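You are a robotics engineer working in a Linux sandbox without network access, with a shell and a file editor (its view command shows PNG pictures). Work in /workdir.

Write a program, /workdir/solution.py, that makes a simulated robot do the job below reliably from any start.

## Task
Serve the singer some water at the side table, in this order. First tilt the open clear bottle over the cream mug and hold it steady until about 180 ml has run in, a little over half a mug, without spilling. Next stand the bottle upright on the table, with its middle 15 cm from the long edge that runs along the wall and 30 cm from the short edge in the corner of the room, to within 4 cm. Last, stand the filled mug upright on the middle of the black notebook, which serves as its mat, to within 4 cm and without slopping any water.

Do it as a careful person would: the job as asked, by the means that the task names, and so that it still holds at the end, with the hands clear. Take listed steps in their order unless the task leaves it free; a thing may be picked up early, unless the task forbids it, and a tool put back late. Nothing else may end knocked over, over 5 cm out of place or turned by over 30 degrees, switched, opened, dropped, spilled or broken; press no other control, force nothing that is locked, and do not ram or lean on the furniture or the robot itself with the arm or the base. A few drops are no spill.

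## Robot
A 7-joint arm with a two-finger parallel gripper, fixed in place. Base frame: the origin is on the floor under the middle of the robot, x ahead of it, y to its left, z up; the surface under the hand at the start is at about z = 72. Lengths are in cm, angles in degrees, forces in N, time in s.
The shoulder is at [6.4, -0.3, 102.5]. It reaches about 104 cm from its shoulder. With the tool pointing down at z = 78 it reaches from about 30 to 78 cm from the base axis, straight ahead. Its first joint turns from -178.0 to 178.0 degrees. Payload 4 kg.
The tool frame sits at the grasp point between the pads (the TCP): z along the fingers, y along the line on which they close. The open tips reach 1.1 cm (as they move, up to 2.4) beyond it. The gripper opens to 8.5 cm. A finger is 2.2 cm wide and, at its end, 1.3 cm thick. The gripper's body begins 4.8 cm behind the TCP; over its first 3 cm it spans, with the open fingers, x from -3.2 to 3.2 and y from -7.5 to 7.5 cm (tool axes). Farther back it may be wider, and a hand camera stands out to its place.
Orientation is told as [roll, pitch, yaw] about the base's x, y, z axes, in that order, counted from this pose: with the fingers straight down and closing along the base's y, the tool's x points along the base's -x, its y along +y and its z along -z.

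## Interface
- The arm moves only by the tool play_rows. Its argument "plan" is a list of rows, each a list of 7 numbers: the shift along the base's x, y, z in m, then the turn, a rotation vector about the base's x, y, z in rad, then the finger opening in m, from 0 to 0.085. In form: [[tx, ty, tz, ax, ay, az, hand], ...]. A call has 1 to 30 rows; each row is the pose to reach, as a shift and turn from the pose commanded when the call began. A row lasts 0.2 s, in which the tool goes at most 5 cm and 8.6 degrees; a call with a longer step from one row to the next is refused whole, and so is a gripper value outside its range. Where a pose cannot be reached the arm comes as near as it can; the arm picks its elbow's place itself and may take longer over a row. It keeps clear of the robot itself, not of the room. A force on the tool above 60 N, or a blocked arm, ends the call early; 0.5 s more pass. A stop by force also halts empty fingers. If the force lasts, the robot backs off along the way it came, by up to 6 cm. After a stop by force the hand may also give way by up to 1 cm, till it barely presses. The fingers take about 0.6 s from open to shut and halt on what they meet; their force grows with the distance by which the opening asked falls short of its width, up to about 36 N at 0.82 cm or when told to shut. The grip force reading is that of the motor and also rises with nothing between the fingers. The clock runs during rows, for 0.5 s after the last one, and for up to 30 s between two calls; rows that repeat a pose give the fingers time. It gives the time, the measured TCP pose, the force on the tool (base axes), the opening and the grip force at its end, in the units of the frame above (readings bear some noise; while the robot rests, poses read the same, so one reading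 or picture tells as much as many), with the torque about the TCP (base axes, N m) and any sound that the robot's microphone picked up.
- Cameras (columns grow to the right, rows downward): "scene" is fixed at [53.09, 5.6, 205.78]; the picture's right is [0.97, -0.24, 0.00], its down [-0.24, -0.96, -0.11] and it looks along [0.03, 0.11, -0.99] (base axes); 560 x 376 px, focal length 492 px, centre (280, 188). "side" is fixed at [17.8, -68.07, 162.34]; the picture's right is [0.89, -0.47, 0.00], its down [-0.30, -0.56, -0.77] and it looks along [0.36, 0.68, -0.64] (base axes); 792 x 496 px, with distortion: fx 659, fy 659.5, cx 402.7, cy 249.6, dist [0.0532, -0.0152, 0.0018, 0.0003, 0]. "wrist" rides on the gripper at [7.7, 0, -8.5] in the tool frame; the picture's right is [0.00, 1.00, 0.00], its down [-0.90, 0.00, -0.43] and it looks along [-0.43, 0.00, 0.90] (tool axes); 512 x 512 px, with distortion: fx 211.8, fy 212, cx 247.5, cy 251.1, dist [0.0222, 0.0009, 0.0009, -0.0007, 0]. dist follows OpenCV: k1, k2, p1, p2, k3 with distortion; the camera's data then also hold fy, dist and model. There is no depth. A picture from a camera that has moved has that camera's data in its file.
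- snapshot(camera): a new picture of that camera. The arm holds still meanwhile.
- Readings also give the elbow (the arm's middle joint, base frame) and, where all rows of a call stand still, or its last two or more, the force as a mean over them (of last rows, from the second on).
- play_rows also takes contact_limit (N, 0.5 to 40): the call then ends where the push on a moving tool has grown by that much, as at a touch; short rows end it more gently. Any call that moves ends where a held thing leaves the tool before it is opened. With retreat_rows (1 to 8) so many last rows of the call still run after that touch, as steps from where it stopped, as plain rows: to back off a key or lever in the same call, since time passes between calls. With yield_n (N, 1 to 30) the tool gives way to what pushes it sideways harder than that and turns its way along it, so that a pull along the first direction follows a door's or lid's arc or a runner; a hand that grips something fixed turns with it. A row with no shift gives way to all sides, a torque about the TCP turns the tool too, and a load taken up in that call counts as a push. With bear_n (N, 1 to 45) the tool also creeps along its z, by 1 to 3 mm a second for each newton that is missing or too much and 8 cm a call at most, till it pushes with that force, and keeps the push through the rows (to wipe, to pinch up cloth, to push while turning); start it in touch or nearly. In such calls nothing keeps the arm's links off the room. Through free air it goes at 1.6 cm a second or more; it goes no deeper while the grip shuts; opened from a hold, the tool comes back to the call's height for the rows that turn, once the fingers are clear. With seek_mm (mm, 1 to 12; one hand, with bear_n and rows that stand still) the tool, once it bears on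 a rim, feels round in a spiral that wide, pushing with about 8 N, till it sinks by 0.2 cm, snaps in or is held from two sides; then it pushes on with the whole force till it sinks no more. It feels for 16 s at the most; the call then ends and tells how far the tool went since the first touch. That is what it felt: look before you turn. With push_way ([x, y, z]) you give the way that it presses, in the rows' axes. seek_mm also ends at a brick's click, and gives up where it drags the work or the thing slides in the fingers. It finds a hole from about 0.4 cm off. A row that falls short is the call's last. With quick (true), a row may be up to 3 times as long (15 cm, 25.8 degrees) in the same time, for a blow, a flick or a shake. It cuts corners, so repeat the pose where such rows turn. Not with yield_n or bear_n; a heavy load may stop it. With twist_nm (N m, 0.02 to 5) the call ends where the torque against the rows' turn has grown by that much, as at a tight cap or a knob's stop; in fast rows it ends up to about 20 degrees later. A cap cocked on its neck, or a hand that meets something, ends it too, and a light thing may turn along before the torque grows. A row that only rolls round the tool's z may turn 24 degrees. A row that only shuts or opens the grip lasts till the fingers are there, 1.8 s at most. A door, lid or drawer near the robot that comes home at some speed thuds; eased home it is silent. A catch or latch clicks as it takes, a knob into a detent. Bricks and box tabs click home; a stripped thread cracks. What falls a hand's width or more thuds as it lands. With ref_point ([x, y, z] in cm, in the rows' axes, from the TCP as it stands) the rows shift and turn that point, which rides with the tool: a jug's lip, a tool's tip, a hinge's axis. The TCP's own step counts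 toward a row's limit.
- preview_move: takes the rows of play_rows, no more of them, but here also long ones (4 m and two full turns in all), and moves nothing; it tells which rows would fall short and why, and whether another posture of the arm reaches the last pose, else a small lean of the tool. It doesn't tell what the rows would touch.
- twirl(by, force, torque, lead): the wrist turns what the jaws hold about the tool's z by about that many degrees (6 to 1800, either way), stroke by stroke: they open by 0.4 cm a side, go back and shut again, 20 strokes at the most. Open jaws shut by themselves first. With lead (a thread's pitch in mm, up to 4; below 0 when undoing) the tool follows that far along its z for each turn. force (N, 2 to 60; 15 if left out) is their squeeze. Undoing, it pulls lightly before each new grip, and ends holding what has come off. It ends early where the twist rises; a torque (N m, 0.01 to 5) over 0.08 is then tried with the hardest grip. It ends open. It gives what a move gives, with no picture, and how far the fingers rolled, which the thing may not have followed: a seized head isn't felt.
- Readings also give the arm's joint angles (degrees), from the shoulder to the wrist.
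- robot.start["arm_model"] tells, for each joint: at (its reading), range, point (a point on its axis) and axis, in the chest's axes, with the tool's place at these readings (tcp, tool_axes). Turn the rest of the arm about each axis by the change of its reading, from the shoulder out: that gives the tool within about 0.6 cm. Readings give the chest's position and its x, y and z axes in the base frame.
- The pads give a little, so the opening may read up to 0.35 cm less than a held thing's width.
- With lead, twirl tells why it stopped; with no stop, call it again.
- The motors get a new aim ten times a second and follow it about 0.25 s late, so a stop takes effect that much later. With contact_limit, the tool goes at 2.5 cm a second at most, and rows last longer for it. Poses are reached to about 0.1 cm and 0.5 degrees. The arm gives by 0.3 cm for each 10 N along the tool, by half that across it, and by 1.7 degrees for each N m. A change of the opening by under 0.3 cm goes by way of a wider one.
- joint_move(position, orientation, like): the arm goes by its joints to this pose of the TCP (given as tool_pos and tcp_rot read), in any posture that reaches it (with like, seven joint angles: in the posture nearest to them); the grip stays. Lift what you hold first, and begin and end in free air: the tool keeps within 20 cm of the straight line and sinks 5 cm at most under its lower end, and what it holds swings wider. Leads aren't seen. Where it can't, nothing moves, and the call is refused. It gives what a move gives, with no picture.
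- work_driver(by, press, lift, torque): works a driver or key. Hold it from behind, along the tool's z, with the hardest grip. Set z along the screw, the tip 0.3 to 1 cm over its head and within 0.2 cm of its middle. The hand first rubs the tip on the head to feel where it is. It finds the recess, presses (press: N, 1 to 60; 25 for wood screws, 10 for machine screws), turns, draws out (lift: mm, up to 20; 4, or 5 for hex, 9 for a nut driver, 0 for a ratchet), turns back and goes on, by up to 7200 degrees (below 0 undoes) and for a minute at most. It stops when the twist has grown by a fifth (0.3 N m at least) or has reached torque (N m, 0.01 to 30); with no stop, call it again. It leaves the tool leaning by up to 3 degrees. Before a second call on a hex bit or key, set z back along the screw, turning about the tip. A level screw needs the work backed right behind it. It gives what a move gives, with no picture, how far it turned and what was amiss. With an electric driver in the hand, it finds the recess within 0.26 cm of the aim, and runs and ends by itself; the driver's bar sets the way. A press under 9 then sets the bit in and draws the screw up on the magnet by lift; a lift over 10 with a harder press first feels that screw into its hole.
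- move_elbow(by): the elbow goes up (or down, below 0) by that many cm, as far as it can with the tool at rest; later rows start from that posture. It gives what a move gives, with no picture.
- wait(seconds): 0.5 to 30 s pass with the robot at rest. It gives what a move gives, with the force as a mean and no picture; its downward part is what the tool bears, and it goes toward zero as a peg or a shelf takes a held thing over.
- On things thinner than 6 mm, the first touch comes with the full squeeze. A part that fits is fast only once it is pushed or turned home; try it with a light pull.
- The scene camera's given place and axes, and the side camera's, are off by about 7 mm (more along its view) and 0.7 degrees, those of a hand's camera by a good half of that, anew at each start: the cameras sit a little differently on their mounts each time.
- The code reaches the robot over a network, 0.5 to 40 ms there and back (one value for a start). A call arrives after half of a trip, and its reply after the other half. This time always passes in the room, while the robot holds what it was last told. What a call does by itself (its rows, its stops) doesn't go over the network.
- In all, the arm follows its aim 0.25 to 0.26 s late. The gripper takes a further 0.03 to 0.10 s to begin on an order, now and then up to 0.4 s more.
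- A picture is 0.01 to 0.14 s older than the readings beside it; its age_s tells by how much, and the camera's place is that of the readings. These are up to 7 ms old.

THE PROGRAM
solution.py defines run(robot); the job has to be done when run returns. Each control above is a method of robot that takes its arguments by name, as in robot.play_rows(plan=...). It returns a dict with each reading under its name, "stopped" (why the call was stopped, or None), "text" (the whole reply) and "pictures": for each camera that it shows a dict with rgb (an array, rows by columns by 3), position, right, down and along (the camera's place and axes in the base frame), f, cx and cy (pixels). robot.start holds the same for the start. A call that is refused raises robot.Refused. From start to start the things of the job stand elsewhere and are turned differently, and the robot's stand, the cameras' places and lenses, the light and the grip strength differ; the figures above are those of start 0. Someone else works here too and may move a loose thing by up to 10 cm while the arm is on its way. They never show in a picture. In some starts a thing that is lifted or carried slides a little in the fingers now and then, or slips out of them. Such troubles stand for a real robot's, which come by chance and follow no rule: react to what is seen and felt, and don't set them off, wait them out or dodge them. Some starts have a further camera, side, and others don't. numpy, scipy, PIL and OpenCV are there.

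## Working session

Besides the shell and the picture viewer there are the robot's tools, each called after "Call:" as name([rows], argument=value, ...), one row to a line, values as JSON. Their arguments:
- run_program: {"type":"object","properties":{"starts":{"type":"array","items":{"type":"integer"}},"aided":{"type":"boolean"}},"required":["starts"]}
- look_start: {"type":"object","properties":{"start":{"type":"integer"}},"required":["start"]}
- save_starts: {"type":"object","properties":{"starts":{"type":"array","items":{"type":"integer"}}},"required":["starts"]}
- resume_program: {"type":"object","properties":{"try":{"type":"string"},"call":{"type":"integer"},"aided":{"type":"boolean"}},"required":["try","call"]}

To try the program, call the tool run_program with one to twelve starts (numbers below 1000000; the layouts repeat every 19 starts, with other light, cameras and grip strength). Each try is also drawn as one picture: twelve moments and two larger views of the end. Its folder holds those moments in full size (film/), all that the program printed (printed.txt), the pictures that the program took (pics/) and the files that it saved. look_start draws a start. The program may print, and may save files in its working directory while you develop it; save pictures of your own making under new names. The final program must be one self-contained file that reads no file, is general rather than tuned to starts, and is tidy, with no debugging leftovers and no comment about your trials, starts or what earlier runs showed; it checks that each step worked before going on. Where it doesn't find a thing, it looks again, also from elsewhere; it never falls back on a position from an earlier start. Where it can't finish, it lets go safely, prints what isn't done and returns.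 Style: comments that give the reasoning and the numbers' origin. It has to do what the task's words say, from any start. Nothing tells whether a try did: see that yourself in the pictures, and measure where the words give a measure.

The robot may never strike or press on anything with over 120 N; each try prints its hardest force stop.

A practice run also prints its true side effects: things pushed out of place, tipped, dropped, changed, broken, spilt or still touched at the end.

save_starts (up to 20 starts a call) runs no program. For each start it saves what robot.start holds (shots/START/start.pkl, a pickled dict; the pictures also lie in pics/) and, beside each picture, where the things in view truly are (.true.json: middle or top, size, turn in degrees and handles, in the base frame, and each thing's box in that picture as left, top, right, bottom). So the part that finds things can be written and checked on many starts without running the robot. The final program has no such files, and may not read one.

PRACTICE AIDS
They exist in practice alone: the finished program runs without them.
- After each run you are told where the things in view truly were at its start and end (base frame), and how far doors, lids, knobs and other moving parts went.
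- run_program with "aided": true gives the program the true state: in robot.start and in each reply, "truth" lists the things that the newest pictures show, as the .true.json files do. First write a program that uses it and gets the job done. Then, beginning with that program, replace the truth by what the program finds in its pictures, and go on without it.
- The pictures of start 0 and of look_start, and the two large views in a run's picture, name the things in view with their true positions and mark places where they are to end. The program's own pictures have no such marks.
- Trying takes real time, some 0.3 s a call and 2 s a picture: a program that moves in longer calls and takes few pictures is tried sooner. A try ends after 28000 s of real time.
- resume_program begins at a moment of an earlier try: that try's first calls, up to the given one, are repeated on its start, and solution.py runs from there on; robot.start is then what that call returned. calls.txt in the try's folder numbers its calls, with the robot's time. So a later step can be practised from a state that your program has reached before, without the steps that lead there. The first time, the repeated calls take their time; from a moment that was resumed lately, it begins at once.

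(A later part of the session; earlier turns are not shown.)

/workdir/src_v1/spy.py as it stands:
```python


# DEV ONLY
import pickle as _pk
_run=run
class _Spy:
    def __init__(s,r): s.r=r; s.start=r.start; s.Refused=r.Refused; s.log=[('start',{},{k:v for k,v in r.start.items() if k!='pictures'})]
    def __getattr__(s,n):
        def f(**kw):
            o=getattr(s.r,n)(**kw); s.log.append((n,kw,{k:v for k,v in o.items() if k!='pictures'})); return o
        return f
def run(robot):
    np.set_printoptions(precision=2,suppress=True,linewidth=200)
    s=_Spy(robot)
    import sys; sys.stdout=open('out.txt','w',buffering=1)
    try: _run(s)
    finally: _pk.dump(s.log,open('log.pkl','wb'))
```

Call:
run_program(starts=[48,49,39,41,43,44,45,46,47,50,51,52], aided=true)

```text
start 48: the program ran to its end; ended at 339 s after 128 calls; force stops 0; side effects: none; picture: runs/010_start48/film.png
truly, at the start (base frame, cm): water bottle middle [54.1, -3.1, 82.6], turned 6.0 degrees; mug middle [40.0, 30.3, 76.7], turned 5.0 degrees; side table top top [51.0, -22.5, 72.0], turned 90.0 degrees; notebook middle [41.5, -37.2, 72.6], turned 138.0 degrees; pen pot middle [66.0, -5.3, 76.9], turned 90.0 degrees
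truly, at the end (base frame, cm): water bottle middle [53.8, -2.6, 82.6], turned 6.0 degrees; mug middle [40.0, 30.3, 76.7], turned 5.0 degrees; side table top top [51.0, -22.5, 72.0], turned 90.0 degrees; notebook middle [41.5, -37.2, 72.6], turned 138.0 degrees; pen pot middle [66.0, -5.3, 76.9], turned 90.0 degrees; lid middle [60.0, -27.8, 72.6], turned 90.0 degrees
While trying to pour 180 ml into the mug: the bottle does not sit right in the fingers
While trying to pour 180 ml into the mug: the bottle does not sit right in the fingers
While trying to pour 180 ml into the mug: the bottle does not sit right in the fingers
While trying to pour 180 ml into the mug: the bottle does not sit right in the fingers
While trying to find the things again: it found no way there; nothing moved
While trying to pour 180 ml into the mug: the bottle does not sit right in the fingers
Not done: pour 180 ml into the mug; stand the bottle on its spot; stand the mug on the notebook (700s real, cpu 89) {'joint_move': 177, 'snapshot': 121, 'play_rows': 236}

start 49: the program ran to its end; ended at 368 s after 184 calls; force stops 0; side effects: none; picture: runs/010_start49/film.png
truly, at the start (base frame, cm): water bottle middle [57.4, -35.7, 82.6], turned 91.0 degrees; mug middle [64.8, -17.0, 76.7], turned -10.0 degrees; side table top top [51.0, -32.5, 72.0], turned 90.0 degrees; notebook middle [36.2, -50.0, 72.6], turned 152.0 degrees; pen pot middle [66.0, -36.2, 76.9], turned 90.0 degrees
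truly, at the end (base frame, cm): water bottle middle [63.5, -5.9, 82.6], turned 110.0 degrees; mug middle [36.8, -51.3, 78.0], turned -57.0 degrees; side table top top [51.0, -32.5, 72.0], turned 90.0 degrees; notebook middle [36.2, -50.0, 72.6], turned 152.0 degrees; lid middle [60.0, -58.7, 72.6], turned 90.0 degrees; pen pot middle [66.0, -36.2, 76.9], turned 90.0 degrees
While trying to pour 180 ml into the mug: the bottle does not sit right in the fingers
While trying to pour 180 ml into the mug: the bottle does not sit right in the fingers
While trying to pour 180 ml into the mug: the bottle does not sit right in the fingers
Done: 177 ml poured, the bottle 0.4 cm and the mug 0.1 cm from their places (1505s real, cpu 89) {'joint_move': 119, 'snapshot': 192, 'play_rows': 492, 'wait': 532}

start 39: the program ran to its end; ended at 207 s after 110 calls; force stops 0; side effects: none; picture: runs/010_start39/film.png
truly, at the start (base frame, cm): water bottle middle [35.9, -34.3, 82.6], turned 96.0 degrees; mug middle [41.4, -19.4, 76.7], turned 26.0 degrees; side table top top [51.0, -27.5, 72.0], turned 90.0 degrees; notebook middle [52.1, -62.8, 72.6], turned -35.0 degrees
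truly, at the end (base frame, cm): water bottle middle [63.4, -0.2, 82.6], turned 116.0 degrees; mug middle [53.5, -63.9, 78.0], turned -42.0 degrees; side table top top [51.0, -27.5, 72.0], turned 90.0 degrees; notebook middle [52.1, -62.8, 72.6], turned -35.0 degrees; lid middle [55.1, -45.0, 72.6], turned 90.0 degrees
Done: 177 ml poured, the bottle 0.4 cm and the mug 0.2 cm from their places (1431s real, cpu 44) {'joint_move': 36, 'snapshot': 122, 'play_rows': 438, 'wait': 741}

start 41: the program ran to its end; ended at 191 s after 100 calls; force stops 0; side effects: session notebook was pushed out of place; mug is still touched; picture: runs/010_start41/film.png
truly, at the start (base frame, cm): water bottle middle [35.3, 25.0, 82.6], turned 58.0 degrees; mug middle [24.9, 47.7, 76.7], turned -43.0 degrees; side table top top [62.6, 23.7, 72.0], turned 135.0 degrees; notebook middle [83.2, 6.5, 72.6], turned 119.0 degrees; pen pot middle [65.8, 41.7, 76.9], turned 135.0 degrees
truly, at the end (base frame, cm): water bottle middle [51.6, 51.4, 82.6], turned 17.0 degrees; mug middle [82.0, 5.3, 79.3], turned -142.0 degrees; side table top top [62.6, 23.7, 72.0], turned 135.0 degrees; notebook middle [91.7, -1.6, 72.6], turned 126.0 degrees; lid middle [77.4, 21.6, 72.6], turned 135.0 degrees; pen pot middle [65.8, 41.7, 76.9], turned 135.0 degrees
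While trying to stand the mug on the notebook: no safe way was found
While letting go: a move fell short (out of reach)
Not done: stand the mug on the notebook (1351s real, cpu 44) {'joint_move': 34, 'snapshot': 119, 'play_rows': 411, 'wait': 690}

start 43: the program ran to its end; ended at 268 s after 143 calls; force stops 0; side effects: none; picture: runs/010_start43/film.png
truly, at the start (base frame, cm): water bottle middle [46.9, -21.4, 82.6], turned 109.0 degrees; mug middle [44.3, 9.4, 76.7], turned -130.0 degrees; side table top top [51.0, -27.5, 72.0], turned 90.0 degrees; notebook middle [48.8, -57.4, 72.6], turned 83.0 degrees
truly, at the end (base frame, cm): water bottle middle [63.5, -1.2, 82.6], turned 139.0 degrees; mug middle [49.7, -55.4, 78.0], turned 68.0 degrees; side table top top [51.0, -27.5, 72.0], turned 90.0 degrees; notebook middle [48.8, -57.4, 72.6], turned 83.0 degrees; lid middle [68.5, -45.0, 72.6], turned 90.0 degrees; pen pot middle [74.5, -22.5, 76.9], turned 90.0 degrees
While trying to stand the mug on the notebook: the mug does not sit right in the fingers
Done: 185 ml poured, the bottle 0.2 cm and the mug 0.1 cm from their places (1553s real, cpu 65) {'joint_move': 76, 'snapshot': 154, 'play_rows': 527, 'wait': 652}

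start 44: the program ran to its end; ended at 462 s after 224 calls; force stops 0; side effects: none; picture: runs/010_start44/film.png
truly, at the start (base frame, cm): water bottle middle [46.6, 44.1, 82.6], turned -50.0 degrees; mug middle [25.9, 50.4, 76.7], turned -60.0 degrees; side table top top [62.6, 23.7, 72.0], turned 135.0 degrees; notebook middle [63.5, 10.6, 72.6], turned 50.0 degrees
truly, at the end (base frame, cm): water bottle middle [51.9, 51.4, 82.6], turned -78.0 degrees; mug middle [26.2, 50.8, 76.7], turned -60.0 degrees; side table top top [62.6, 23.7, 72.0], turned 135.0 degrees; notebook middle [63.5, 10.6, 72.6], turned 50.0 degrees
While trying to stand the mug on the notebook: the mug does not sit right in the fingers
While trying to stand the mug on the notebook: the mug does not sit right in the fingers
While trying to stand the mug on the notebook: the mug does not sit right in the fingers
While trying to stand the mug on the notebook: the mug does not sit right in the fingers
While trying to stand the mug on the notebook: the mug does not sit right in the fingers
While trying to stand the mug on the notebook: the mug does not sit right in the fingers
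Not done: stand the mug on the notebook (1969s real, cpu 113) {'joint_move': 203, 'snapshot': 177, 'play_rows': 732, 'wait': 675}

start 45: the program ran to its end; ended at 444 s after 219 calls; force stops 0; side effects: none; picture: runs/010_start45/film.png
truly, at the start (base frame, cm): water bottle middle [42.6, 17.0, 82.6], turned 14.0 degrees; mug middle [22.1, 40.5, 76.7], turned -23.0 degrees; side table top top [66.1, 20.2, 72.0], turned 135.0 degrees; notebook middle [71.2, -1.1, 72.6], turned 173.0 degrees
truly, at the end (base frame, cm): water bottle middle [54.3, 48.6, 82.6], turned -47.0 degrees; mug middle [21.7, 39.9, 76.7], turned -20.0 degrees; side table top top [66.1, 20.2, 72.0], turned 135.0 degrees; notebook middle [71.2, -1.1, 72.6], turned 173.0 degrees
While trying to stand the mug on the notebook: the mug does not sit right in the fingers
While trying to stand the mug on the notebook: the mug does not sit right in the fingers
While trying to stand the mug on the notebook: the mug does not sit right in the fingers
While trying to stand the mug on the notebook: the mug does not sit right in the fingers
While trying to stand the mug on the notebook: the mug does not sit right in the fingers
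While trying to stand the mug on the notebook: the mug does not sit right in the fingers
Not done: stand the mug on the notebook (1821s real, cpu 111) {'joint_move': 175, 'snapshot': 181, 'play_rows': 667, 'wait': 611}

start 46: the program ran to its end; ended at 263 s after 133 calls; force stops 0; side effects: none; picture: runs/010_start46/film.png
truly, at the start (base frame, cm): water bottle middle [42.1, 17.5, 82.6], turned 50.0 degrees; mug middle [21.6, 34.7, 76.7], turned 47.0 degrees; side table top top [62.6, 16.6, 72.0], turned 135.0 degrees; notebook middle [74.3, -8.3, 72.6], turned -91.0 degrees
truly, at the end (base frame, cm): water bottle middle [51.3, 43.5, 82.6], turned 2.0 degrees; mug middle [75.6, -7.7, 78.0], turned 30.0 degrees; side table top top [62.6, 16.6, 72.0], turned 135.0 degrees; notebook middle [74.3, -8.3, 72.6], turned -91.0 degrees; lid middle [76.7, 15.3, 72.6], turned 135.0 degrees
While trying to stand the mug on the notebook: the mug does not sit right in the fingers
Done: 188 ml poured, the bottle 1.5 cm and the mug 0.4 cm from their places (1461s real, cpu 63) {'joint_move': 74, 'snapshot': 149, 'play_rows': 484, 'wait': 620}

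start 47: the program ran to its end; ended at 329 s after 116 calls; force stops 0; side effects: water bottle tipped; spilled 154 ml or g; something was spilt; picture: runs/010_start47/film.png
truly, at the start (base frame, cm): water bottle middle [56.5, 14.2, 82.6], turned -5.0 degrees; mug middle [39.5, 49.2, 76.7], turned -125.0 degrees; side table top top [62.6, 16.6, 72.0], turned 135.0 degrees; notebook middle [67.6, -8.1, 72.6], turned 18.0 degrees
truly, at the end (base frame, cm): water bottle middle [48.5, 31.3, 75.1], turned 7.0 degrees; mug middle [39.5, 49.2, 76.7], turned -125.0 degrees; side table top top [62.6, 16.6, 72.0], turned 135.0 degrees; notebook middle [67.6, -8.1, 72.6], turned 18.0 degrees
While trying to pour 180 ml into the mug: the bottle does not sit right in the fingers
While trying to find the things again: not found standing on the table: bottle
While trying to find the things again: not found standing on the table: bottle
While trying to find the things again: not found standing on the table: bottle
While trying to find the things again: not found standing on the table: bottle
While trying to find the things again: not found standing on the table: bottle
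Not done: find the things again; pour 180 ml into the mug; stand the bottle on its spot; stand the mug on the notebook (847s real, cpu 170) {'joint_move': 283, 'snapshot': 151, 'play_rows': 160, 'wait': 33}

start 50: the program ran to its end; ended at 229 s after 112 calls; force stops 0; side effects: none; picture: runs/010_start50/film.png
truly, at the start (base frame, cm): water bottle middle [37.3, -20.1, 82.6], turned -74.0 degrees; mug middle [36.1, 4.5, 76.7], turned -66.0 degrees; side table top top [51.0, -22.5, 72.0], turned 90.0 degrees; notebook middle [53.1, -63.8, 72.6], turned -154.0 degrees
truly, at the end (base frame, cm): water bottle middle [62.7, 4.4, 82.6], turned -50.0 degrees; mug middle [54.4, -64.7, 78.0], turned -32.0 degrees; side table top top [51.0, -22.5, 72.0], turned 90.0 degrees; notebook middle [53.1, -63.8, 72.6], turned -154.0 degrees; lid middle [60.0, -43.5, 72.6], turned 90.0 degrees
Done: 186 ml poured, the bottle 0.8 cm and the mug 0.2 cm from their places (1411s real, cpu 45) {'joint_move': 47, 'snapshot': 126, 'play_rows': 443, 'wait': 690}

start 51: the program ran to its end; ended at 338 s after 149 calls; force stops 0; side effects: none; picture: runs/010_start51/film.png
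truly, at the start (base frame, cm): water bottle middle [48.7, 17.9, 82.6], turned 118.0 degrees; mug middle [25.9, 54.2, 76.7], turned 171.0 degrees; side table top top [59.0, 20.2, 72.0], turned 135.0 degrees; notebook middle [67.2, -6.0, 72.6], turned -33.0 degrees; lid middle [68.7, 23.2, 72.6], turned 135.0 degrees
truly, at the end (base frame, cm): water bottle middle [48.6, 18.0, 82.6], turned 123.0 degrees; mug middle [25.9, 54.2, 76.7], turned 171.0 degrees; side table top top [59.0, 20.2, 72.0], turned 135.0 degrees; notebook middle [67.2, -6.0, 72.6], turned -33.0 degrees; lid middle [68.7, 23.2, 72.6], turned 135.0 degrees; pen pot middle [57.1, 43.3, 76.9], turned 135.0 degrees
While trying to pour 180 ml into the mug: the bottle does not sit right in the fingers
While trying to pour 180 ml into the mug: the bottle does not sit right in the fingers
While trying to pour 180 ml into the mug: the bottle does not sit right in the fingers
While trying to pour 180 ml into the mug: the bottle does not sit right in the fingers
While trying to pour 180 ml into the mug: the bottle does not sit right in the fingers
While trying to pour 180 ml into the mug: the bottle does not sit right in the fingers
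Not done: pour 180 ml into the mug; stand the bottle on its spot; stand the mug on the notebook (695s real, cpu 91) {'joint_move': 129, 'snapshot': 137, 'play_rows': 261}

start 52: the program ran to its end; ended at 209 s after 111 calls; force stops 0; side effects: none; picture: runs/010_start52/film.png
truly, at the start (base frame, cm): water bottle middle [58.7, 1.8, 82.6], turned -75.0 degrees; mug middle [28.2, 38.2, 76.7], turned 127.0 degrees; side table top top [59.0, 20.2, 72.0], turned 135.0 degrees; notebook middle [70.9, -11.2, 72.6], turned 44.0 degrees
truly, at the end (base frame, cm): water bottle middle [48.1, 48.0, 82.6], turned -90.0 degrees; mug middle [72.1, -10.4, 78.0], turned 35.0 degrees; side table top top [59.0, 20.2, 72.0], turned 135.0 degrees; notebook middle [70.9, -11.2, 72.6], turned 44.0 degrees; lid middle [72.9, 9.3, 72.6], turned 135.0 degrees
Done: 192 ml poured, the bottle 0.3 cm and the mug 0.4 cm from their places (1531s real, cpu 47) {'joint_move': 38, 'snapshot': 118, 'play_rows': 452, 'wait': 802}
```

```bash
cd /workdir && wc -l src/*.py && cat build.sh && ls runs | tail -30
```

```text
  128 src/a_head.py
  488 src/b_motion.py
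  369 src/c_vision.py
  116 src/d_eyes.py
  287 src/d_job.py
   95 src/exec_part.py
   33 src/spy.py
   35 src/x1.py
   10 src/x2.py
 1561 total
#!/bin/bash
# ./build.sh -> dev build (logging);  ./build.sh final -> clean build
cd /workdir; P="src/a_head.py src/b_motion.py src/exec_part.py src/c_vision.py src/d_eyes.py src/d_job.py"
if [ "$1" = final ]; then cat $P | grep -v '^ *DBG(' > solution.py; else cat $P src/spy.py > solution.py; fi
python3 -c "import ast;ast.parse(open('/workdir/solution.py').read())"
005_start26
005_start27
005_start28
006_start29
006_start30
006_start31
006_start32
006_start33
006_start34
006_start35
006_start36
006_start37
007_start10
008_start38
009_start40
009_start42
009_start48
009_start49
010_start39
010_start41
010_start43
010_start44
010_start45
010_start46
010_start47
010_start48
010_start49
010_start50
010_start51
010_start52
```

```bash
cd /workdir && cat src/a_head.py src/b_motion.py
```

```text
"""Pour 180 ml from the bottle into the mug, stand the bottle on its spot, and
stand the mug on the notebook.

Lengths are in cm and forces in N.  Angles are in radians unless a name or a
comment says degrees.  Poses are 4x4 matrices in the base frame.
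"""
from collections import namedtuple
from copy import copy
from itertools import combinations, product

import cv2
import numpy as np
from scipy.spatial.transform import Rotation

# ---------------------------------------------------------------- the task
POUR_ML = 180.0
SPOT = (30.0, 15.0)       # from the short edge in the corner, from the edge at the wall

# ------------------------------------------------- measured sizes of things
TABLE_Z, TABLE_LENGTH, TABLE_DEPTH = 72.0, 115.5, 52.3
WALL_GAP = (3.0, 0.5)     # free beyond the short edge and the long edge
BOTTLE_R, BOTTLE_H, LIP_R = 3.2, 21.3, 1.3
MUG_R, MUG_H = 3.9, 9.5
POT_R, POT_H = 4.0, 9.8
CAP_R, CAP_H = 1.6, 1.3
BOOK_SIZE, BOOK_H = (15.5, 21.0), 1.3
RADII = {"book": 7.0, "pot": POT_R, "cap": CAP_R, "mug": MUG_R, "bottle": BOTTLE_R}
OPEN = 8.5


class Trouble(Exception):
    """A step cannot be done safely."""


# ------------------------------------------------------------------ geometry
def unit(angle):
    """Level unit vectors with these headings."""
    return np.stack([np.cos(angle), np.sin(angle)], -1)


def heading(v):
    return np.arctan2(v[..., 1], v[..., 0])


def wrap(angle):
    return (angle + np.pi) % (2 * np.pi) - np.pi


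def lifted(xy, z):
    """Points from level coordinates and heights."""
    xy, z = np.asarray(xy, float), np.asarray(z, float)
    return np.stack(np.broadcast_arrays(xy[..., 0], xy[..., 1], z), -1)


def pose(position=(0, 0, 0), turn=(0, 0, 0)):
    """Poses from positions and rotation vectors."""
    position, turn = np.broadcast_arrays(np.asarray(position, float), np.array(turn, float))
    out = np.zeros(position.shape[:-1] + (4, 4))
    out[..., :3, :3] = Rotation.from_rotvec(turn.reshape(-1, 3).copy()).as_matrix().reshape(
        position.shape + (3,))
    out[..., :3, 3] = position
    out[..., 3, 3] = 1
    return out


def upright(xy, z, yaw):
    """Pose of a thing that stands upright with the middle of its foot at xy, z."""
    return pose(lifted(xy, z), lifted((0, 0), yaw))


def hold(pitch, height):
    """The tool in the frame of an upright thing: on its axis at this height,
    pointing along the thing's x and down by pitch, the hand camera on top."""
    pitch = np.asarray(pitch, float)
    forward = pose(lifted((0, 0), height), (pitch + np.pi / 2)[..., None] * [0, 1, 0])
    return forward @ pose(turn=(0, 0, np.pi))


def shifted(poses, by):
    out = poses.copy()
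    out[..., :3, 3] += by
    return out


def apply(poses, points):
    """Points given in each pose's frame, in the base frame."""
    return points @ poses[..., :3, :3].swapaxes(-1, -2) + poses[..., None, :3, 3]


def turn_between(a, b):
    """Rotation vectors, in base axes, that turn poses a into poses b."""
    change = b[..., :3, :3] @ a[..., :3, :3].swapaxes(-1, -2)
    return Rotation.from_matrix(change.reshape(-1, 3, 3)).as_rotvec().reshape(change.shape[:-1])


class Table:
    """The table top: u runs from the corner along the wall, v away from the wall."""

    def __init__(self, corner, yaw):
        self.corner, self.yaw = np.asarray(corner, float), float(yaw)
        self.axes = np.array([unit(yaw), unit(yaw - np.pi / 2)])

    def uv(self, xy):
        return (np.asarray(xy)[..., :2] - self.corner) @ self.axes.T

    def xy(self, uv):
        return self.corner + np.asarray(uv) @ self.axes

    def outside(self, xy):
        """Distance beyond the nearest edge, below 0 on the top."""
        half = np.array([TABLE_LENGTH, TABLE_DEPTH]) / 2
        return (np.abs(self.uv(xy) - half) - half).max(-1)


# A thing's place: the middle of its foot, and the heading of its handle or its short side.
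Place = namedtuple("Place", "xy yaw", defaults=[None])


def beyond_book(xy, book):
    """Distance beyond the notebook's nearest edge, below 0 on its cover."""
    offset = (xy - book.xy) @ unit(book.yaw + np.array([0, np.pi / 2])).T
    return (np.abs(offset) - np.array(BOOK_SIZE) / 2).max(-1)


def standing_height(xy, book):
    return TABLE_Z + BOOK_H * (beyond_book(xy, book) < 0)


# ------------------------------------------------------------ the arm's model
SHOULDER_XY = np.array([6.0, 0.0])
TOOL_DOWN = np.diag([-1.0, 1.0, -1.0])    # tool axes at roll = pitch = yaw = 0


class Arm:
    """Kinematics from the robot's own arm model, for many postures at once."""

    def __init__(self, start):
        model, chest = start["arm_model"], np.array(start["chest position"])
        self.at = np.radians(model["at"])
        self.low, self.high = np.radians(model["range"]).T
        self.points = np.array(model["point"] + [model["tcp"]]) + chest
        self.axes = np.array(model["axis"])
        self.axes /= np.linalg.norm(self.axes, axis=1, keepdims=True)
        self.tool_axes = np.array(model["tool_axes"]).T
        self.skew = np.array([np.cross(np.eye(3), axis) for axis in self.axes])

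    def forward(self, q):
        """Tool poses, points on the joints, and the joints' axes."""
        change = (q - self.at)[..., None, None]
        turn, point = np.eye(3), np.tile(self.points[0], (len(q), 1))
        points, axes = np.empty((2, len(q), 7, 3))
        for i, skew in enumerate(self.skew):
            points[:, i], axes[:, i] = point, turn @ self.axes[i]
            turn = turn @ (np.eye(3) + np.sin(change[:, i]) * skew
                           + (1 - np.cos(change[:, i])) * (skew @ skew))
            point = point + turn @ (self.points[i + 1] - self.points[i])
        tool = np.tile(np.eye(4), (len(q), 1, 1))
        tool[:, :3, :3], tool[:, :3, 3] = turn @ self.tool_axes, point
        return tool, points, axes

    def approach(self, q, goal, steps):
        """Steps of least joint motion toward the goals.  The robot's controller
        moves the same way, so this also foretells where the elbow will go."""
        for _ in range(steps):
            tool, points, axes = self.forward(q)
            lever = (tool[:, None, :3, 3] - points) / 100
            rates = np.concatenate([np.cross(axes, lever), axes], -1)
            miss = np.c_[(goal - tool)[:, :3, 3] / 100, turn_between(tool, goal)]
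            gram = rates.swapaxes(1, 2) @ rates + 2e-5 * np.eye(6)
            step = (rates @ np.linalg.solve(gram, miss[..., None]))[..., 0]
            step /= np.maximum(1, np.abs(step).max(1, keepdims=True) / 0.6)
            q = np.clip(q + step, self.low, self.high)
        return q

    def postures(self, goals, each):
        """Several elbow-up postures for every goal; also which goal each belongs to."""
        which = np.repeat(np.arange(len(goals)), each)
        spread = np.random.default_rng(0).uniform(-1, 1, (len(which), 7))
        q = np.radians([0, 35, 0, 90, 0, 30, 0] + spread * [50, 35, 90, 30, 90, 70, 90])
        wrist = apply(goals[which], np.array([[0, 0, -31.0]]))[:, 0, :2]
        q[:, 0] += heading(wrist - SHOULDER_XY)
        q = self.approach(q, goals[which], 16)
        reached = pose_error(self.forward(q)[0], goals[which]) < 0.05
        return q[reached], which[reached]


def pose_error(a, b):
    """How far points within 10 cm of the tool lie apart."""
    return (np.linalg.norm((a - b)[..., :3, 3], axis=-1)
            + 7 * np.linalg.norm((a - b)[..., :3, :3], axis=(-1, -2)))


# Spheres (x, y, z, radius) that cover the hand, in the tool frame, measured in side views.
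HAND = np.array([
    (1.7, 0, -6.5, 1.9), (-1.7, 0, -6.5, 1.9), (0, 0, -9, 3.9), (0, 0, -13, 4.3),
    (0, 0, -17.5, 4.5), (0, 0, -22, 4.5),
    (0, 5.8, -8.3, 2.0), (0, -5.8, -8.3, 2.0),                          # outer links, which
    (0, 6.0, -5.3, 1.8), (0, -6.0, -5.3, 1.8),                          # stay wide in a grip
    (8.4, 0, -9.8, 2.3), (5.6, 2.6, -14, 2.7), (5.6, -2.6, -14, 2.7),   # cameras
    (-4.3, 0, -9.5, 2.9)])                                              # plug box
# The same for things in their own frame.
BOTTLE_BALLS = np.array([(0, 0, 2, 3.7), (0, 0, 6, 3.4), (0, 0, 9.5, 3.4), (0, 0, 13, 3.2),
                         (0, 0, 16, 2.4), (0, 0, 18.5, 1.7), (0, 0, 20.2, 1.6)])
MUG_BALLS = np.array([(0, 0, 2.2, 4.4), (0, 0, 7.3, 4.4)])
HANDLE_BALL = np.array([5.8, 0, 5.5, 2.4])
# The robot's stand: its plate (x, y ranges and top), and the arm's foot and the mast
# as columns (x, y, radius, top).
PLATE = (np.array([-10.5, -13.0]), np.array([17.0, 20.0]), 74.2)
STAND = np.array([(6, 0, 6.5, 108), (-6, 17, 3, 200)])


def finger_balls(opening):
    half = opening / 2
    return np.array([(0, side * y, z, r) for side in (1, -1) for y, z, r in
                     [(half + 0.65, 0.3, 1.3), (half + 0.65, -1.8, 1.3), (half + 1.0, -4.2, 1.9)]])


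def arm_balls(points):
    """Spheres over the upper arm, elbow, forearm and wrist."""
    shoulder, elbow, wrist = points[:, 1], points[:, 3], points[:, 5]
    centres = ([shoulder + (elbow - shoulder) * k for k in (0.4, 0.6, 0.8, 1.0)]
               + [elbow + (wrist - elbow) * k for k in (0.25, 0.5, 0.75, 1.0)]
               + [(wrist + points[:, 6]) / 2])
    return np.stack(centres, 1), np.array([5.5, 5.5, 7, 8, 6.5, 5.5, 6.5, 6.5, 4.5])


def columns(name, place):
    """Upright cylinders (x, y, radius, top) that cover a thing on the table."""
    parts = {"bottle": [(0, BOTTLE_R, 14), (0, 2.5, 17), (0, 1.7, BOTTLE_H)],
             "mug": [(0, MUG_R, MUG_H)], "handle": [(4.7, 0.8, 9), (5.8, 0.8, 9), (6.9, 0.8, 8.3)],
             "pot": [(0, POT_R, POT_H)], "cap": [(0, CAP_R, CAP_H)]}.get(name, [])
    return [(*(place.xy + out * unit(place.yaw or 0.0)), radius, TABLE_Z + top)
            for out, radius, top in parts]


def column_gap(centres, radii, posts):
    """Least gap between each set of spheres and these columns."""
    gap = np.full(len(centres), 50.0)
    for x, y, radius, top in posts:
        side = np.hypot(centres[..., 0] - x, centres[..., 1] - y) - radius
        gap = np.minimum(gap, (corner_distance(side, centres[..., 2] - top) - radii).min(1))
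    return gap


def corner_distance(side, above):
    return np.where((side > 0) & (above > 0), np.hypot(side, above), np.maximum(side, above))


# One stretch of motion.  path(s) gives the tool poses for s from 0 to 1; load gives the
# spheres of what is carried, in the tool frame; target names the thing that is being
# grasped or let go, which the fingers may come near.
Leg = namedtuple("Leg", "path steps opening load target", defaults=[OPEN, None, None])
# Plans under comparison: the arm's posture, the cost so far, and each plan's choices.
Plans = namedtuple("Plans", "q cost choices")
UNSAFE = 1000.0


def risk(slack, comfortable):
    """Cost of a margin: none if it is comfortable, 10 when used up, UNSAFE beyond."""
    return 10 * np.maximum(0, 1 - slack / comfortable) ** 2 + UNSAFE * (slack < 0)


class Room:
    """What the arm has to keep clear of.  things maps names to places."""

    def __init__(self, arm, table, things):
        self.arm, self.table, self.things = arm, table, things

    def changed(self, **places):
        """The room with things stood elsewhere, or taken up (None)."""
        things = {**self.things, **places}
        return Room(self.arm, self.table, {k: v for k, v in things.items() if v is not None})

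    def level(self, name):
        return standing_height(self.things[name].xy, self.things["book"])

    def differs_from(self, other):
        """Whether a thing stands so differently that plans have to be made anew."""
        return any(np.linalg.norm(place.xy - other.things[name].xy) > 1.5
                   for name, place in self.things.items())

    def posts(self, without=None):
        named = dict(self.things)
        if "mug" in named and named["mug"].yaw is not None:
            named["handle"] = named["mug"]
        return [c for name, place in named.items() if name != without
                for c in columns(name, place)]

    def with_finger_room(self, xy):
        """This goal, shifted by up to 2.2 of the 4 cm allowed if a thing stands so near
        that the open fingers, which reach out 6.2 cm, would not pass it by 1.5 cm."""
        posts = np.array(self.posts()).reshape(-1, 4)
        away = xy - posts[:, :2]
        lack = np.maximum(0, 7.7 + posts[:, 2] - np.linalg.norm(away, axis=1))
        push = (lack * (posts[:, 3] > TABLE_Z + 5)) @ unit(heading(away))
        return xy + push / max(1, np.linalg.norm(push) / 2.2)

    def wall_gap(self, centres, radii):
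        return ((self.table.uv(centres) + WALL_GAP).min(-1) - radii).min(1)

    def top_gap(self, centres, radii):
        """Gap to the stand's plate and to the table.  The notebook may lie anywhere on it,
        and until the things have been found, so may the bottle."""
        low, high, top = PLATE
        beside = np.maximum(low - centres[..., :2], centres[..., :2] - high).max(-1)
        level = TABLE_Z + (BOOK_H if self.things else BOTTLE_H)
        table = corner_distance(self.table.outside(centres), centres[..., 2] - level)
        return (np.minimum(table, corner_distance(beside, centres[..., 2] - top)) - radii).min(1)

    def posture_risk(self, q, tool, points, opening=OPEN, load=None, target=None):
        """The margins allow for what is known of each part's place: the hand's to
        under 1 cm, the elbow's and forearm's to about 2 cm."""
        limit = np.minimum(q - self.arm.low, self.arm.high - q).min(1)
        cost = risk(np.degrees(limit) - 3, 22)

        centres, radii = arm_balls(points)
        gap = np.minimum.reduce([
            self.wall_gap(centres, radii), self.top_gap(centres, radii),
            column_gap(centres, radii, self.posts() + [STAND[1]]),
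            column_gap(centres[:, -3:], radii[-3:], STAND[:1])])
        cost += risk(gap - 2, 7)

        balls = np.vstack([HAND, finger_balls(opening)])
        centres, radii = apply(tool, balls[:, :3]), balls[:, 3]
        gap = np.minimum.reduce([
            self.wall_gap(centres, radii), self.top_gap(centres, radii) + 1,
            column_gap(centres, radii, self.posts(target) + list(STAND))])
        cost += risk(gap - 0.5, 3)
        if target:
            body = slice(len(HAND))
            gap = column_gap(centres[:, body], radii[body], columns(target, self.things[target]))
            cost += risk(gap, 0.3)

        if load is not None:
            centres, radii = apply(tool, load[..., :3]), load[..., 3]
            gap = np.minimum(self.wall_gap(centres, radii),
                             column_gap(centres, radii, self.posts() + list(STAND)))
            cost += risk(gap + 0.3, 2.5)
            # Water is better carried over the table than over the floor.
            cost += np.clip(self.table.outside(centres[:, 0]) + 4, 0, 10)
        return cost

    def follow(self, q, legs):
        """Postures after these legs, and the legs' cost."""
        cost = np.zeros(len(q))
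        for leg in legs:
            risks = []
            for s in np.linspace(0, 1, leg.steps + 1):
                goal, before = leg.path(s), q
                q = self.arm.approach(q, goal, 2)
                tool, points, _ = self.arm.forward(q)
                stride = np.linalg.norm(q - before, axis=1)
                # Long strides of the joints mean that a singular posture is near.
                cost += 0.5 * stride + 20 * np.maximum(0, stride - 0.35)
                risks.append(self.posture_risk(q, tool, points, *leg[2:])
                             + UNSAFE * (pose_error(tool, goal) > 0.5))
            cost += (np.max(risks, 0) + np.mean(risks, 0)) / 2
        return q, cost

    def joint_path_cost(self, begin, end):
        """Cost of going straight in joint space, with an open, empty hand."""
        begin, end = np.broadcast_arrays(np.atleast_2d(begin), end)
        count = int(np.abs(end - begin).max() / 0.1) + 2
        q = np.linspace(begin, end, count + 1)[1:].reshape(-1, 7)
        tool, points, _ = self.arm.forward(q)
        risks = self.posture_risk(q, tool, points).reshape(count, -1)
        return risks.max(0) + np.linalg.norm(end - begin, axis=1)

    def route(self, begin, end):
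        """Postures that lead safely from one posture to another, and their cost."""
        direct = self.joint_path_cost(begin, end)[0]
        if direct < np.linalg.norm(end - begin) + 4:
            return [end], direct
        rng = np.random.default_rng(0)
        via = begin + rng.uniform(0.2, 0.8, (250, 1)) * (end - begin) + rng.normal(0, 0.5, (250, 7))
        via = np.clip(via, self.arm.low, self.arm.high)
        cost = self.joint_path_cost(begin, via) + self.joint_path_cost(via, end)
        return ([end], direct) if direct <= cost.min() else ([via[cost.argmin()], end], cost.min())


# -------------------------------------------------------------------- paths
def straight(a, b):
    shift, turn = (b - a)[..., :3, 3], turn_between(a, b)

    def path(s):
        out = shifted(a, s * shift)
        out[..., :3, :3] = pose(turn=s * turn)[..., :3, :3] @ a[..., :3, :3]
        return out
    return path


def carry_legs(foot, grip, xy, z, turn, height, bulge, opening, load):
    """Raise an upright thing to a height, take it over to xy while turning it about
    the vertical, on a curve that bulges away from the shoulder, and bring it to z."""
    begin, yaw = foot[..., :2, 3], heading(foot[..., :2, 0])
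    outward = unit(heading((begin + xy) / 2 - SHOULDER_XY)) * bulge[..., None]

    def over(s):
        return upright(begin + s * (xy - begin) + 4 * s * (1 - s) * outward,
                       height, yaw + s * turn) @ grip

    end = upright(xy, z, yaw + turn) @ grip
    return [Leg(straight(foot @ grip, over(0)), 3, opening, load),
            Leg(over, 12, opening, load),
            Leg(straight(over(1), end), 3, opening, load)]


def way_in(name, grasp):
    """Three poses on the way to a grasp: above all things; near, with the finger tips some
    4 cm short; and at the entry.  The last 2.5 cm are level, so that the pads pass the
    thing where it is narrow, and then close in on its round wall at a flat angle."""
    forward = unit(heading(np.cross(grasp[..., :3, 1], (0, 0, -1))))
    entry = shifted(grasp, lifted(-2.5 * forward, 0))
    near = shifted(entry, -7.5 * grasp[..., :3, 2] + (0, 0, 2.0 if name == "bottle" else 0))
    above = near.copy()
    above[..., 2, 3] = TABLE_Z + BOTTLE_H + 6
    return above, near, entry


def leave_legs(name, grasp):
    above, near, entry = way_in(name, grasp)
    return [Leg(straight(grasp, entry), 1, target=name), Leg(straight(entry, near), 3, target=name),
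            Leg(straight(near, above), 3)]


def grip_height(name, pitch):
    """The bottle is held on its label, high enough for the hand camera to see its neck.
    The mug is held as deep as the palm allows, which begins 4.8 cm behind the grasp point."""
    if name == "bottle":
        return 10.0
    return MUG_H - np.minimum(3.2, (4.35 - MUG_R * np.cos(pitch)) / np.sin(pitch))


LAST_TILT = np.radians(97)


def pour_foot(mug, yaw, side, tilt):
    """The bottle's pose at this tilt.  yaw is its heading while upright, and side the
    direction of the tilt from that heading."""
    toward = unit(yaw + side)
    # The lip stays 1.2 cm short of the mug's middle, since the stream curves forward, and
    # 2.2 cm over the rim.  While the bottle is still steep, it stays back and higher, so
    # that its foot clears the mug and the table.
    back = 1.2 + 11 * np.maximum(0, 1 - tilt / np.radians(65)) ** 2
    foot_clear = 3.5 + BOTTLE_H * np.cos(tilt) + (BOTTLE_R - LIP_R) * np.sin(tilt)
    lip = lifted(mug - back * toward, TABLE_Z + np.logaddexp(MUG_H + 2.2, foot_clear))
    leaning = pose(lip, lifted(unit(yaw + side + np.pi / 2) * tilt, 0)) @ upright((0, 0), 0, yaw)
    return leaning @ pose(-lifted(LIP_R * unit(side), BOTTLE_H))


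def tilt_path(mug, yaw, side, grip, begin, end):
    return lambda s: pour_foot(mug, yaw, side, begin + s * (end - begin)) @ grip


def in_tool(grip, balls):
    """A held thing's spheres in the tool frame."""
    centres = apply(np.linalg.inv(grip), balls[..., :3])
    return np.concatenate([centres, np.broadcast_to(balls[..., 3:], centres[..., :1].shape)], -1)


# ----------------------------------------------------------------- planning
# Every step offers a few choices.  All are simulated from the best plans so far, so that
# a grasp is chosen with the steps after it in mind.
def branch(plans, **options):
    """Every plan with every combination of the options."""
    grid = np.array(list(product(*options.values())), float)
    parent = np.repeat(np.arange(len(plans.q)), len(grid))
    out = subset(plans, parent)
    out.choices.update(zip(options, np.tile(grid, (len(plans.q), 1)).T))
    return out


def subset(plans, index):
    return Plans(plans.q[index], plans.cost[index],
                 {key: value[index] for key, value in plans.choices.items()})


def best(plans, count, *kinds, alike=2):
    """The cheapest safe plans, with only so many that are alike in the named choices."""
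    order = [i for i in np.argsort(plans.cost) if plans.cost[i] < UNSAFE / 2]
    if not order:
        raise Trouble("no safe way was found")
    kept, seen = [], []
    for i in order:
        kind = [plans.choices[key][i] for key in kinds]
        if len(kept) < count and (not kinds or seen.count(kind) < alike):
            kept.append(i)
            seen.append(kind)
    return subset(plans, kept)


def weed_out(room, plans, legs, extra, count, *kinds):
    """Keep the plans that do best on these later legs, tried from a rough posture.
    That is much cheaper than following every plan all the way there."""
    rough = room.arm.approach(plans.q, legs[0].path(0), 8)
    cost = plans.cost + room.follow(rough, legs)[1] + extra
    kept = best(Plans(plans.q, cost, {**plans.choices, "before": plans.cost}), count, *kinds)
    return Plans(kept.q, kept.choices["before"], kept.choices)


def advance(room, plans, legs, extra=0.0):
    q, cost = room.follow(plans.q, legs)
    return Plans(q, plans.cost + cost + extra, plans.choices)


def plan_grasp(room, name, q_now):
    """Grasps of the bottle or the mug, each with its posture and its way in."""
    place = room.things[name]
    pitches = np.radians([8, 18] if name == "bottle" else [90, 72, 55, 38, 20])
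    pitch, yaw = np.array(list(product(pitches, np.radians(np.arange(0, 360, 10))))).T
    foot, grip = upright(place.xy, room.level(name), yaw), hold(pitch, grip_height(name, pitch))
    q, which = room.arm.postures(foot @ grip, 8)
    pitch, yaw, foot, grip = pitch[which], yaw[which], foot[which], grip[which]

    q_above, cost = room.follow(q, leave_legs(name, foot @ grip))
    cost += 0.5 * np.linalg.norm(q_above - q_now, axis=1)
    # A high elbow has the most room to swing either way.
    cost += 0.08 * (145 - room.arm.forward(q)[1][:, 3, 2])
    choices = dict(pitch=pitch, yaw=yaw, foot=foot, grip=grip, q_above=q_above)
    if name == "mug":
        # Steep grasps reach deepest, and the handle should be far from both pads.
        choices["handle"] = place.yaw - yaw
        cost += 3 * np.cos(pitch) ** 2 + 4 * np.sin(choices["handle"]) ** 4
    # Every pitch is kept in the running: only the flatter ones reach far places.
    return best(best(Plans(q, cost, choices), 200, "pitch", "yaw"), 60, "pitch", alike=12)


def plan_view(room, xy, distance, q_now, facing=None):
    """A posture from which the hand camera sees this point from above, in the part of its
    picture that the fingers leave free; if it can, while it faces this way."""
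    pitch, yaw = np.array(list(product(np.radians([50, 65, 80]),
                                       np.radians(np.arange(-90, 91, 15))))).T
    yaw += heading(xy - SHOULDER_XY)
    # That part lies straight along the tool's z from the camera, which is at x = 7.7, z = -8.5.
    goals = upright(xy, TABLE_Z, yaw) @ hold(pitch, 0) @ pose((-7.7, 0, 8.5 - distance))
    q, which = room.arm.postures(goals, 6)
    cost = room.posture_risk(q, *room.arm.forward(q)[:2]) + np.linalg.norm(q - q_now, axis=1)
    cost += 4 * np.cos(pitch[which]) + 0.08 * (145 - room.arm.forward(q)[1][:, 3, 2])
    if facing is not None:
        cost += 4 * wrap(yaw[which] - facing) ** 2
    return best(Plans(q, cost, {}), 1).q[0]


def carry(name, plans, xy, z):
    """The legs that take the held thing to xy, z in the way that each plan has chosen."""
    c = plans.choices
    if name == "bottle":
        radius, balls = BOTTLE_R, BOTTLE_BALLS
    else:
        handle = np.tile(HANDLE_BALL, (len(plans.q), 1, 1))
        handle[:, 0, :2] = HANDLE_BALL[0] * unit(c["handle"])
        radius, balls = MUG_R, np.hstack([np.tile(MUG_BALLS, (len(handle), 1, 1)), handle])
    return carry_legs(c["foot"], c["grip"], xy, z, c["turn"], np.maximum(c["height"], z + 0.5),
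                      c["bulge"], 2 * radius, in_tool(c["grip"], balls))


def with_turns(plans, xy, **options):
    """Turns about the vertical, round the one that keeps the arm's shape on the way to xy."""
    plans = branch(plans, turn=np.radians(np.arange(-100, 101, 20)), **options)
    c = plans.choices
    c["turn"] += wrap(heading(xy - SHOULDER_XY) - heading(c["foot"][:, :2, 3] - SHOULDER_XY))
    c["end_yaw"] = heading(c["foot"][:, :2, 0]) + c["turn"]
    return plans


def with_routes(plans):
    """Over the notebook, the mug or the bottle; straight or curved.  Also what each costs:
    low is best for water, and straight is shortest."""
    plans = branch(plans, height=TABLE_Z + np.array([3.0, 13.0, 24.5]), bulge=[-10, 0, 10])
    return plans, 0.5 * (plans.choices["height"] - TABLE_Z) + 0.05 * np.abs(plans.choices["bulge"])


def plan_pour(room, plans):
    """Carry the bottle to the mug's side, tilt it and right it again."""
    mug = room.things["mug"].xy

    def tilting(plans):
        c = plans.choices
        return [Leg(tilt_path(mug, c["end_yaw"], c["side"], c["grip"], 0, LAST_TILT), 10,
                    2 * BOTTLE_R, in_tool(c["grip"], BOTTLE_BALLS))]

    plans = with_turns(plans, mug, side=np.radians([-90, -45, 0, 45, 90]))
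    plans = weed_out(room, plans, tilting(plans), np.abs(plans.choices["turn"]),
                     50, "end_yaw", "side")
    plans, extra = with_routes(plans)
    c = plans.choices
    beside = pour_foot(mug, c["end_yaw"], c["side"], 0)
    plans = advance(room, plans, carry("bottle", plans, beside[:, :2, 3], beside[:, 2, 3]), extra)
    cost = plans.cost + room.follow(plans.q, tilting(plans))[1]
    return best(Plans(plans.q, cost, {**c, "beside": beside}), 16, "end_yaw", "side")


def plan_set_down(room, name, plans, xy):
    """Carry the held thing to xy, stand it there, and draw the hand away."""
    # The handle keeps its place relative to the hand, so the way in shows it to be clear.
    after = room.changed(**{name: Place(xy)})
    z = after.level(name)

    def leaving(plans):
        return leave_legs(name, upright(xy, z, plans.choices["end_yaw"]) @ plans.choices["grip"])

    plans = with_turns(plans, xy)
    plans = weed_out(after, plans, leaving(plans), np.abs(plans.choices["turn"]), 80)
    plans, extra = with_routes(plans)
    plans = advance(room, plans, carry(name, plans, xy, z), extra)
    return best(advance(after, plans, leaving(plans)), 1)


def plan_bottle(room, plans, spot):
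    """Both of the bottle's steps.  The choices that come back are those up to the pouring."""
    poured = plan_pour(room, plans)
    onward = {**poured.choices, "foot": poured.choices["beside"], "pour": np.arange(len(poured.q))}
    whole = plan_set_down(room, "bottle", Plans(poured.q, poured.cost, onward), spot)
    return subset(poured, whole.choices["pour"])._replace(cost=whole.cost)
```

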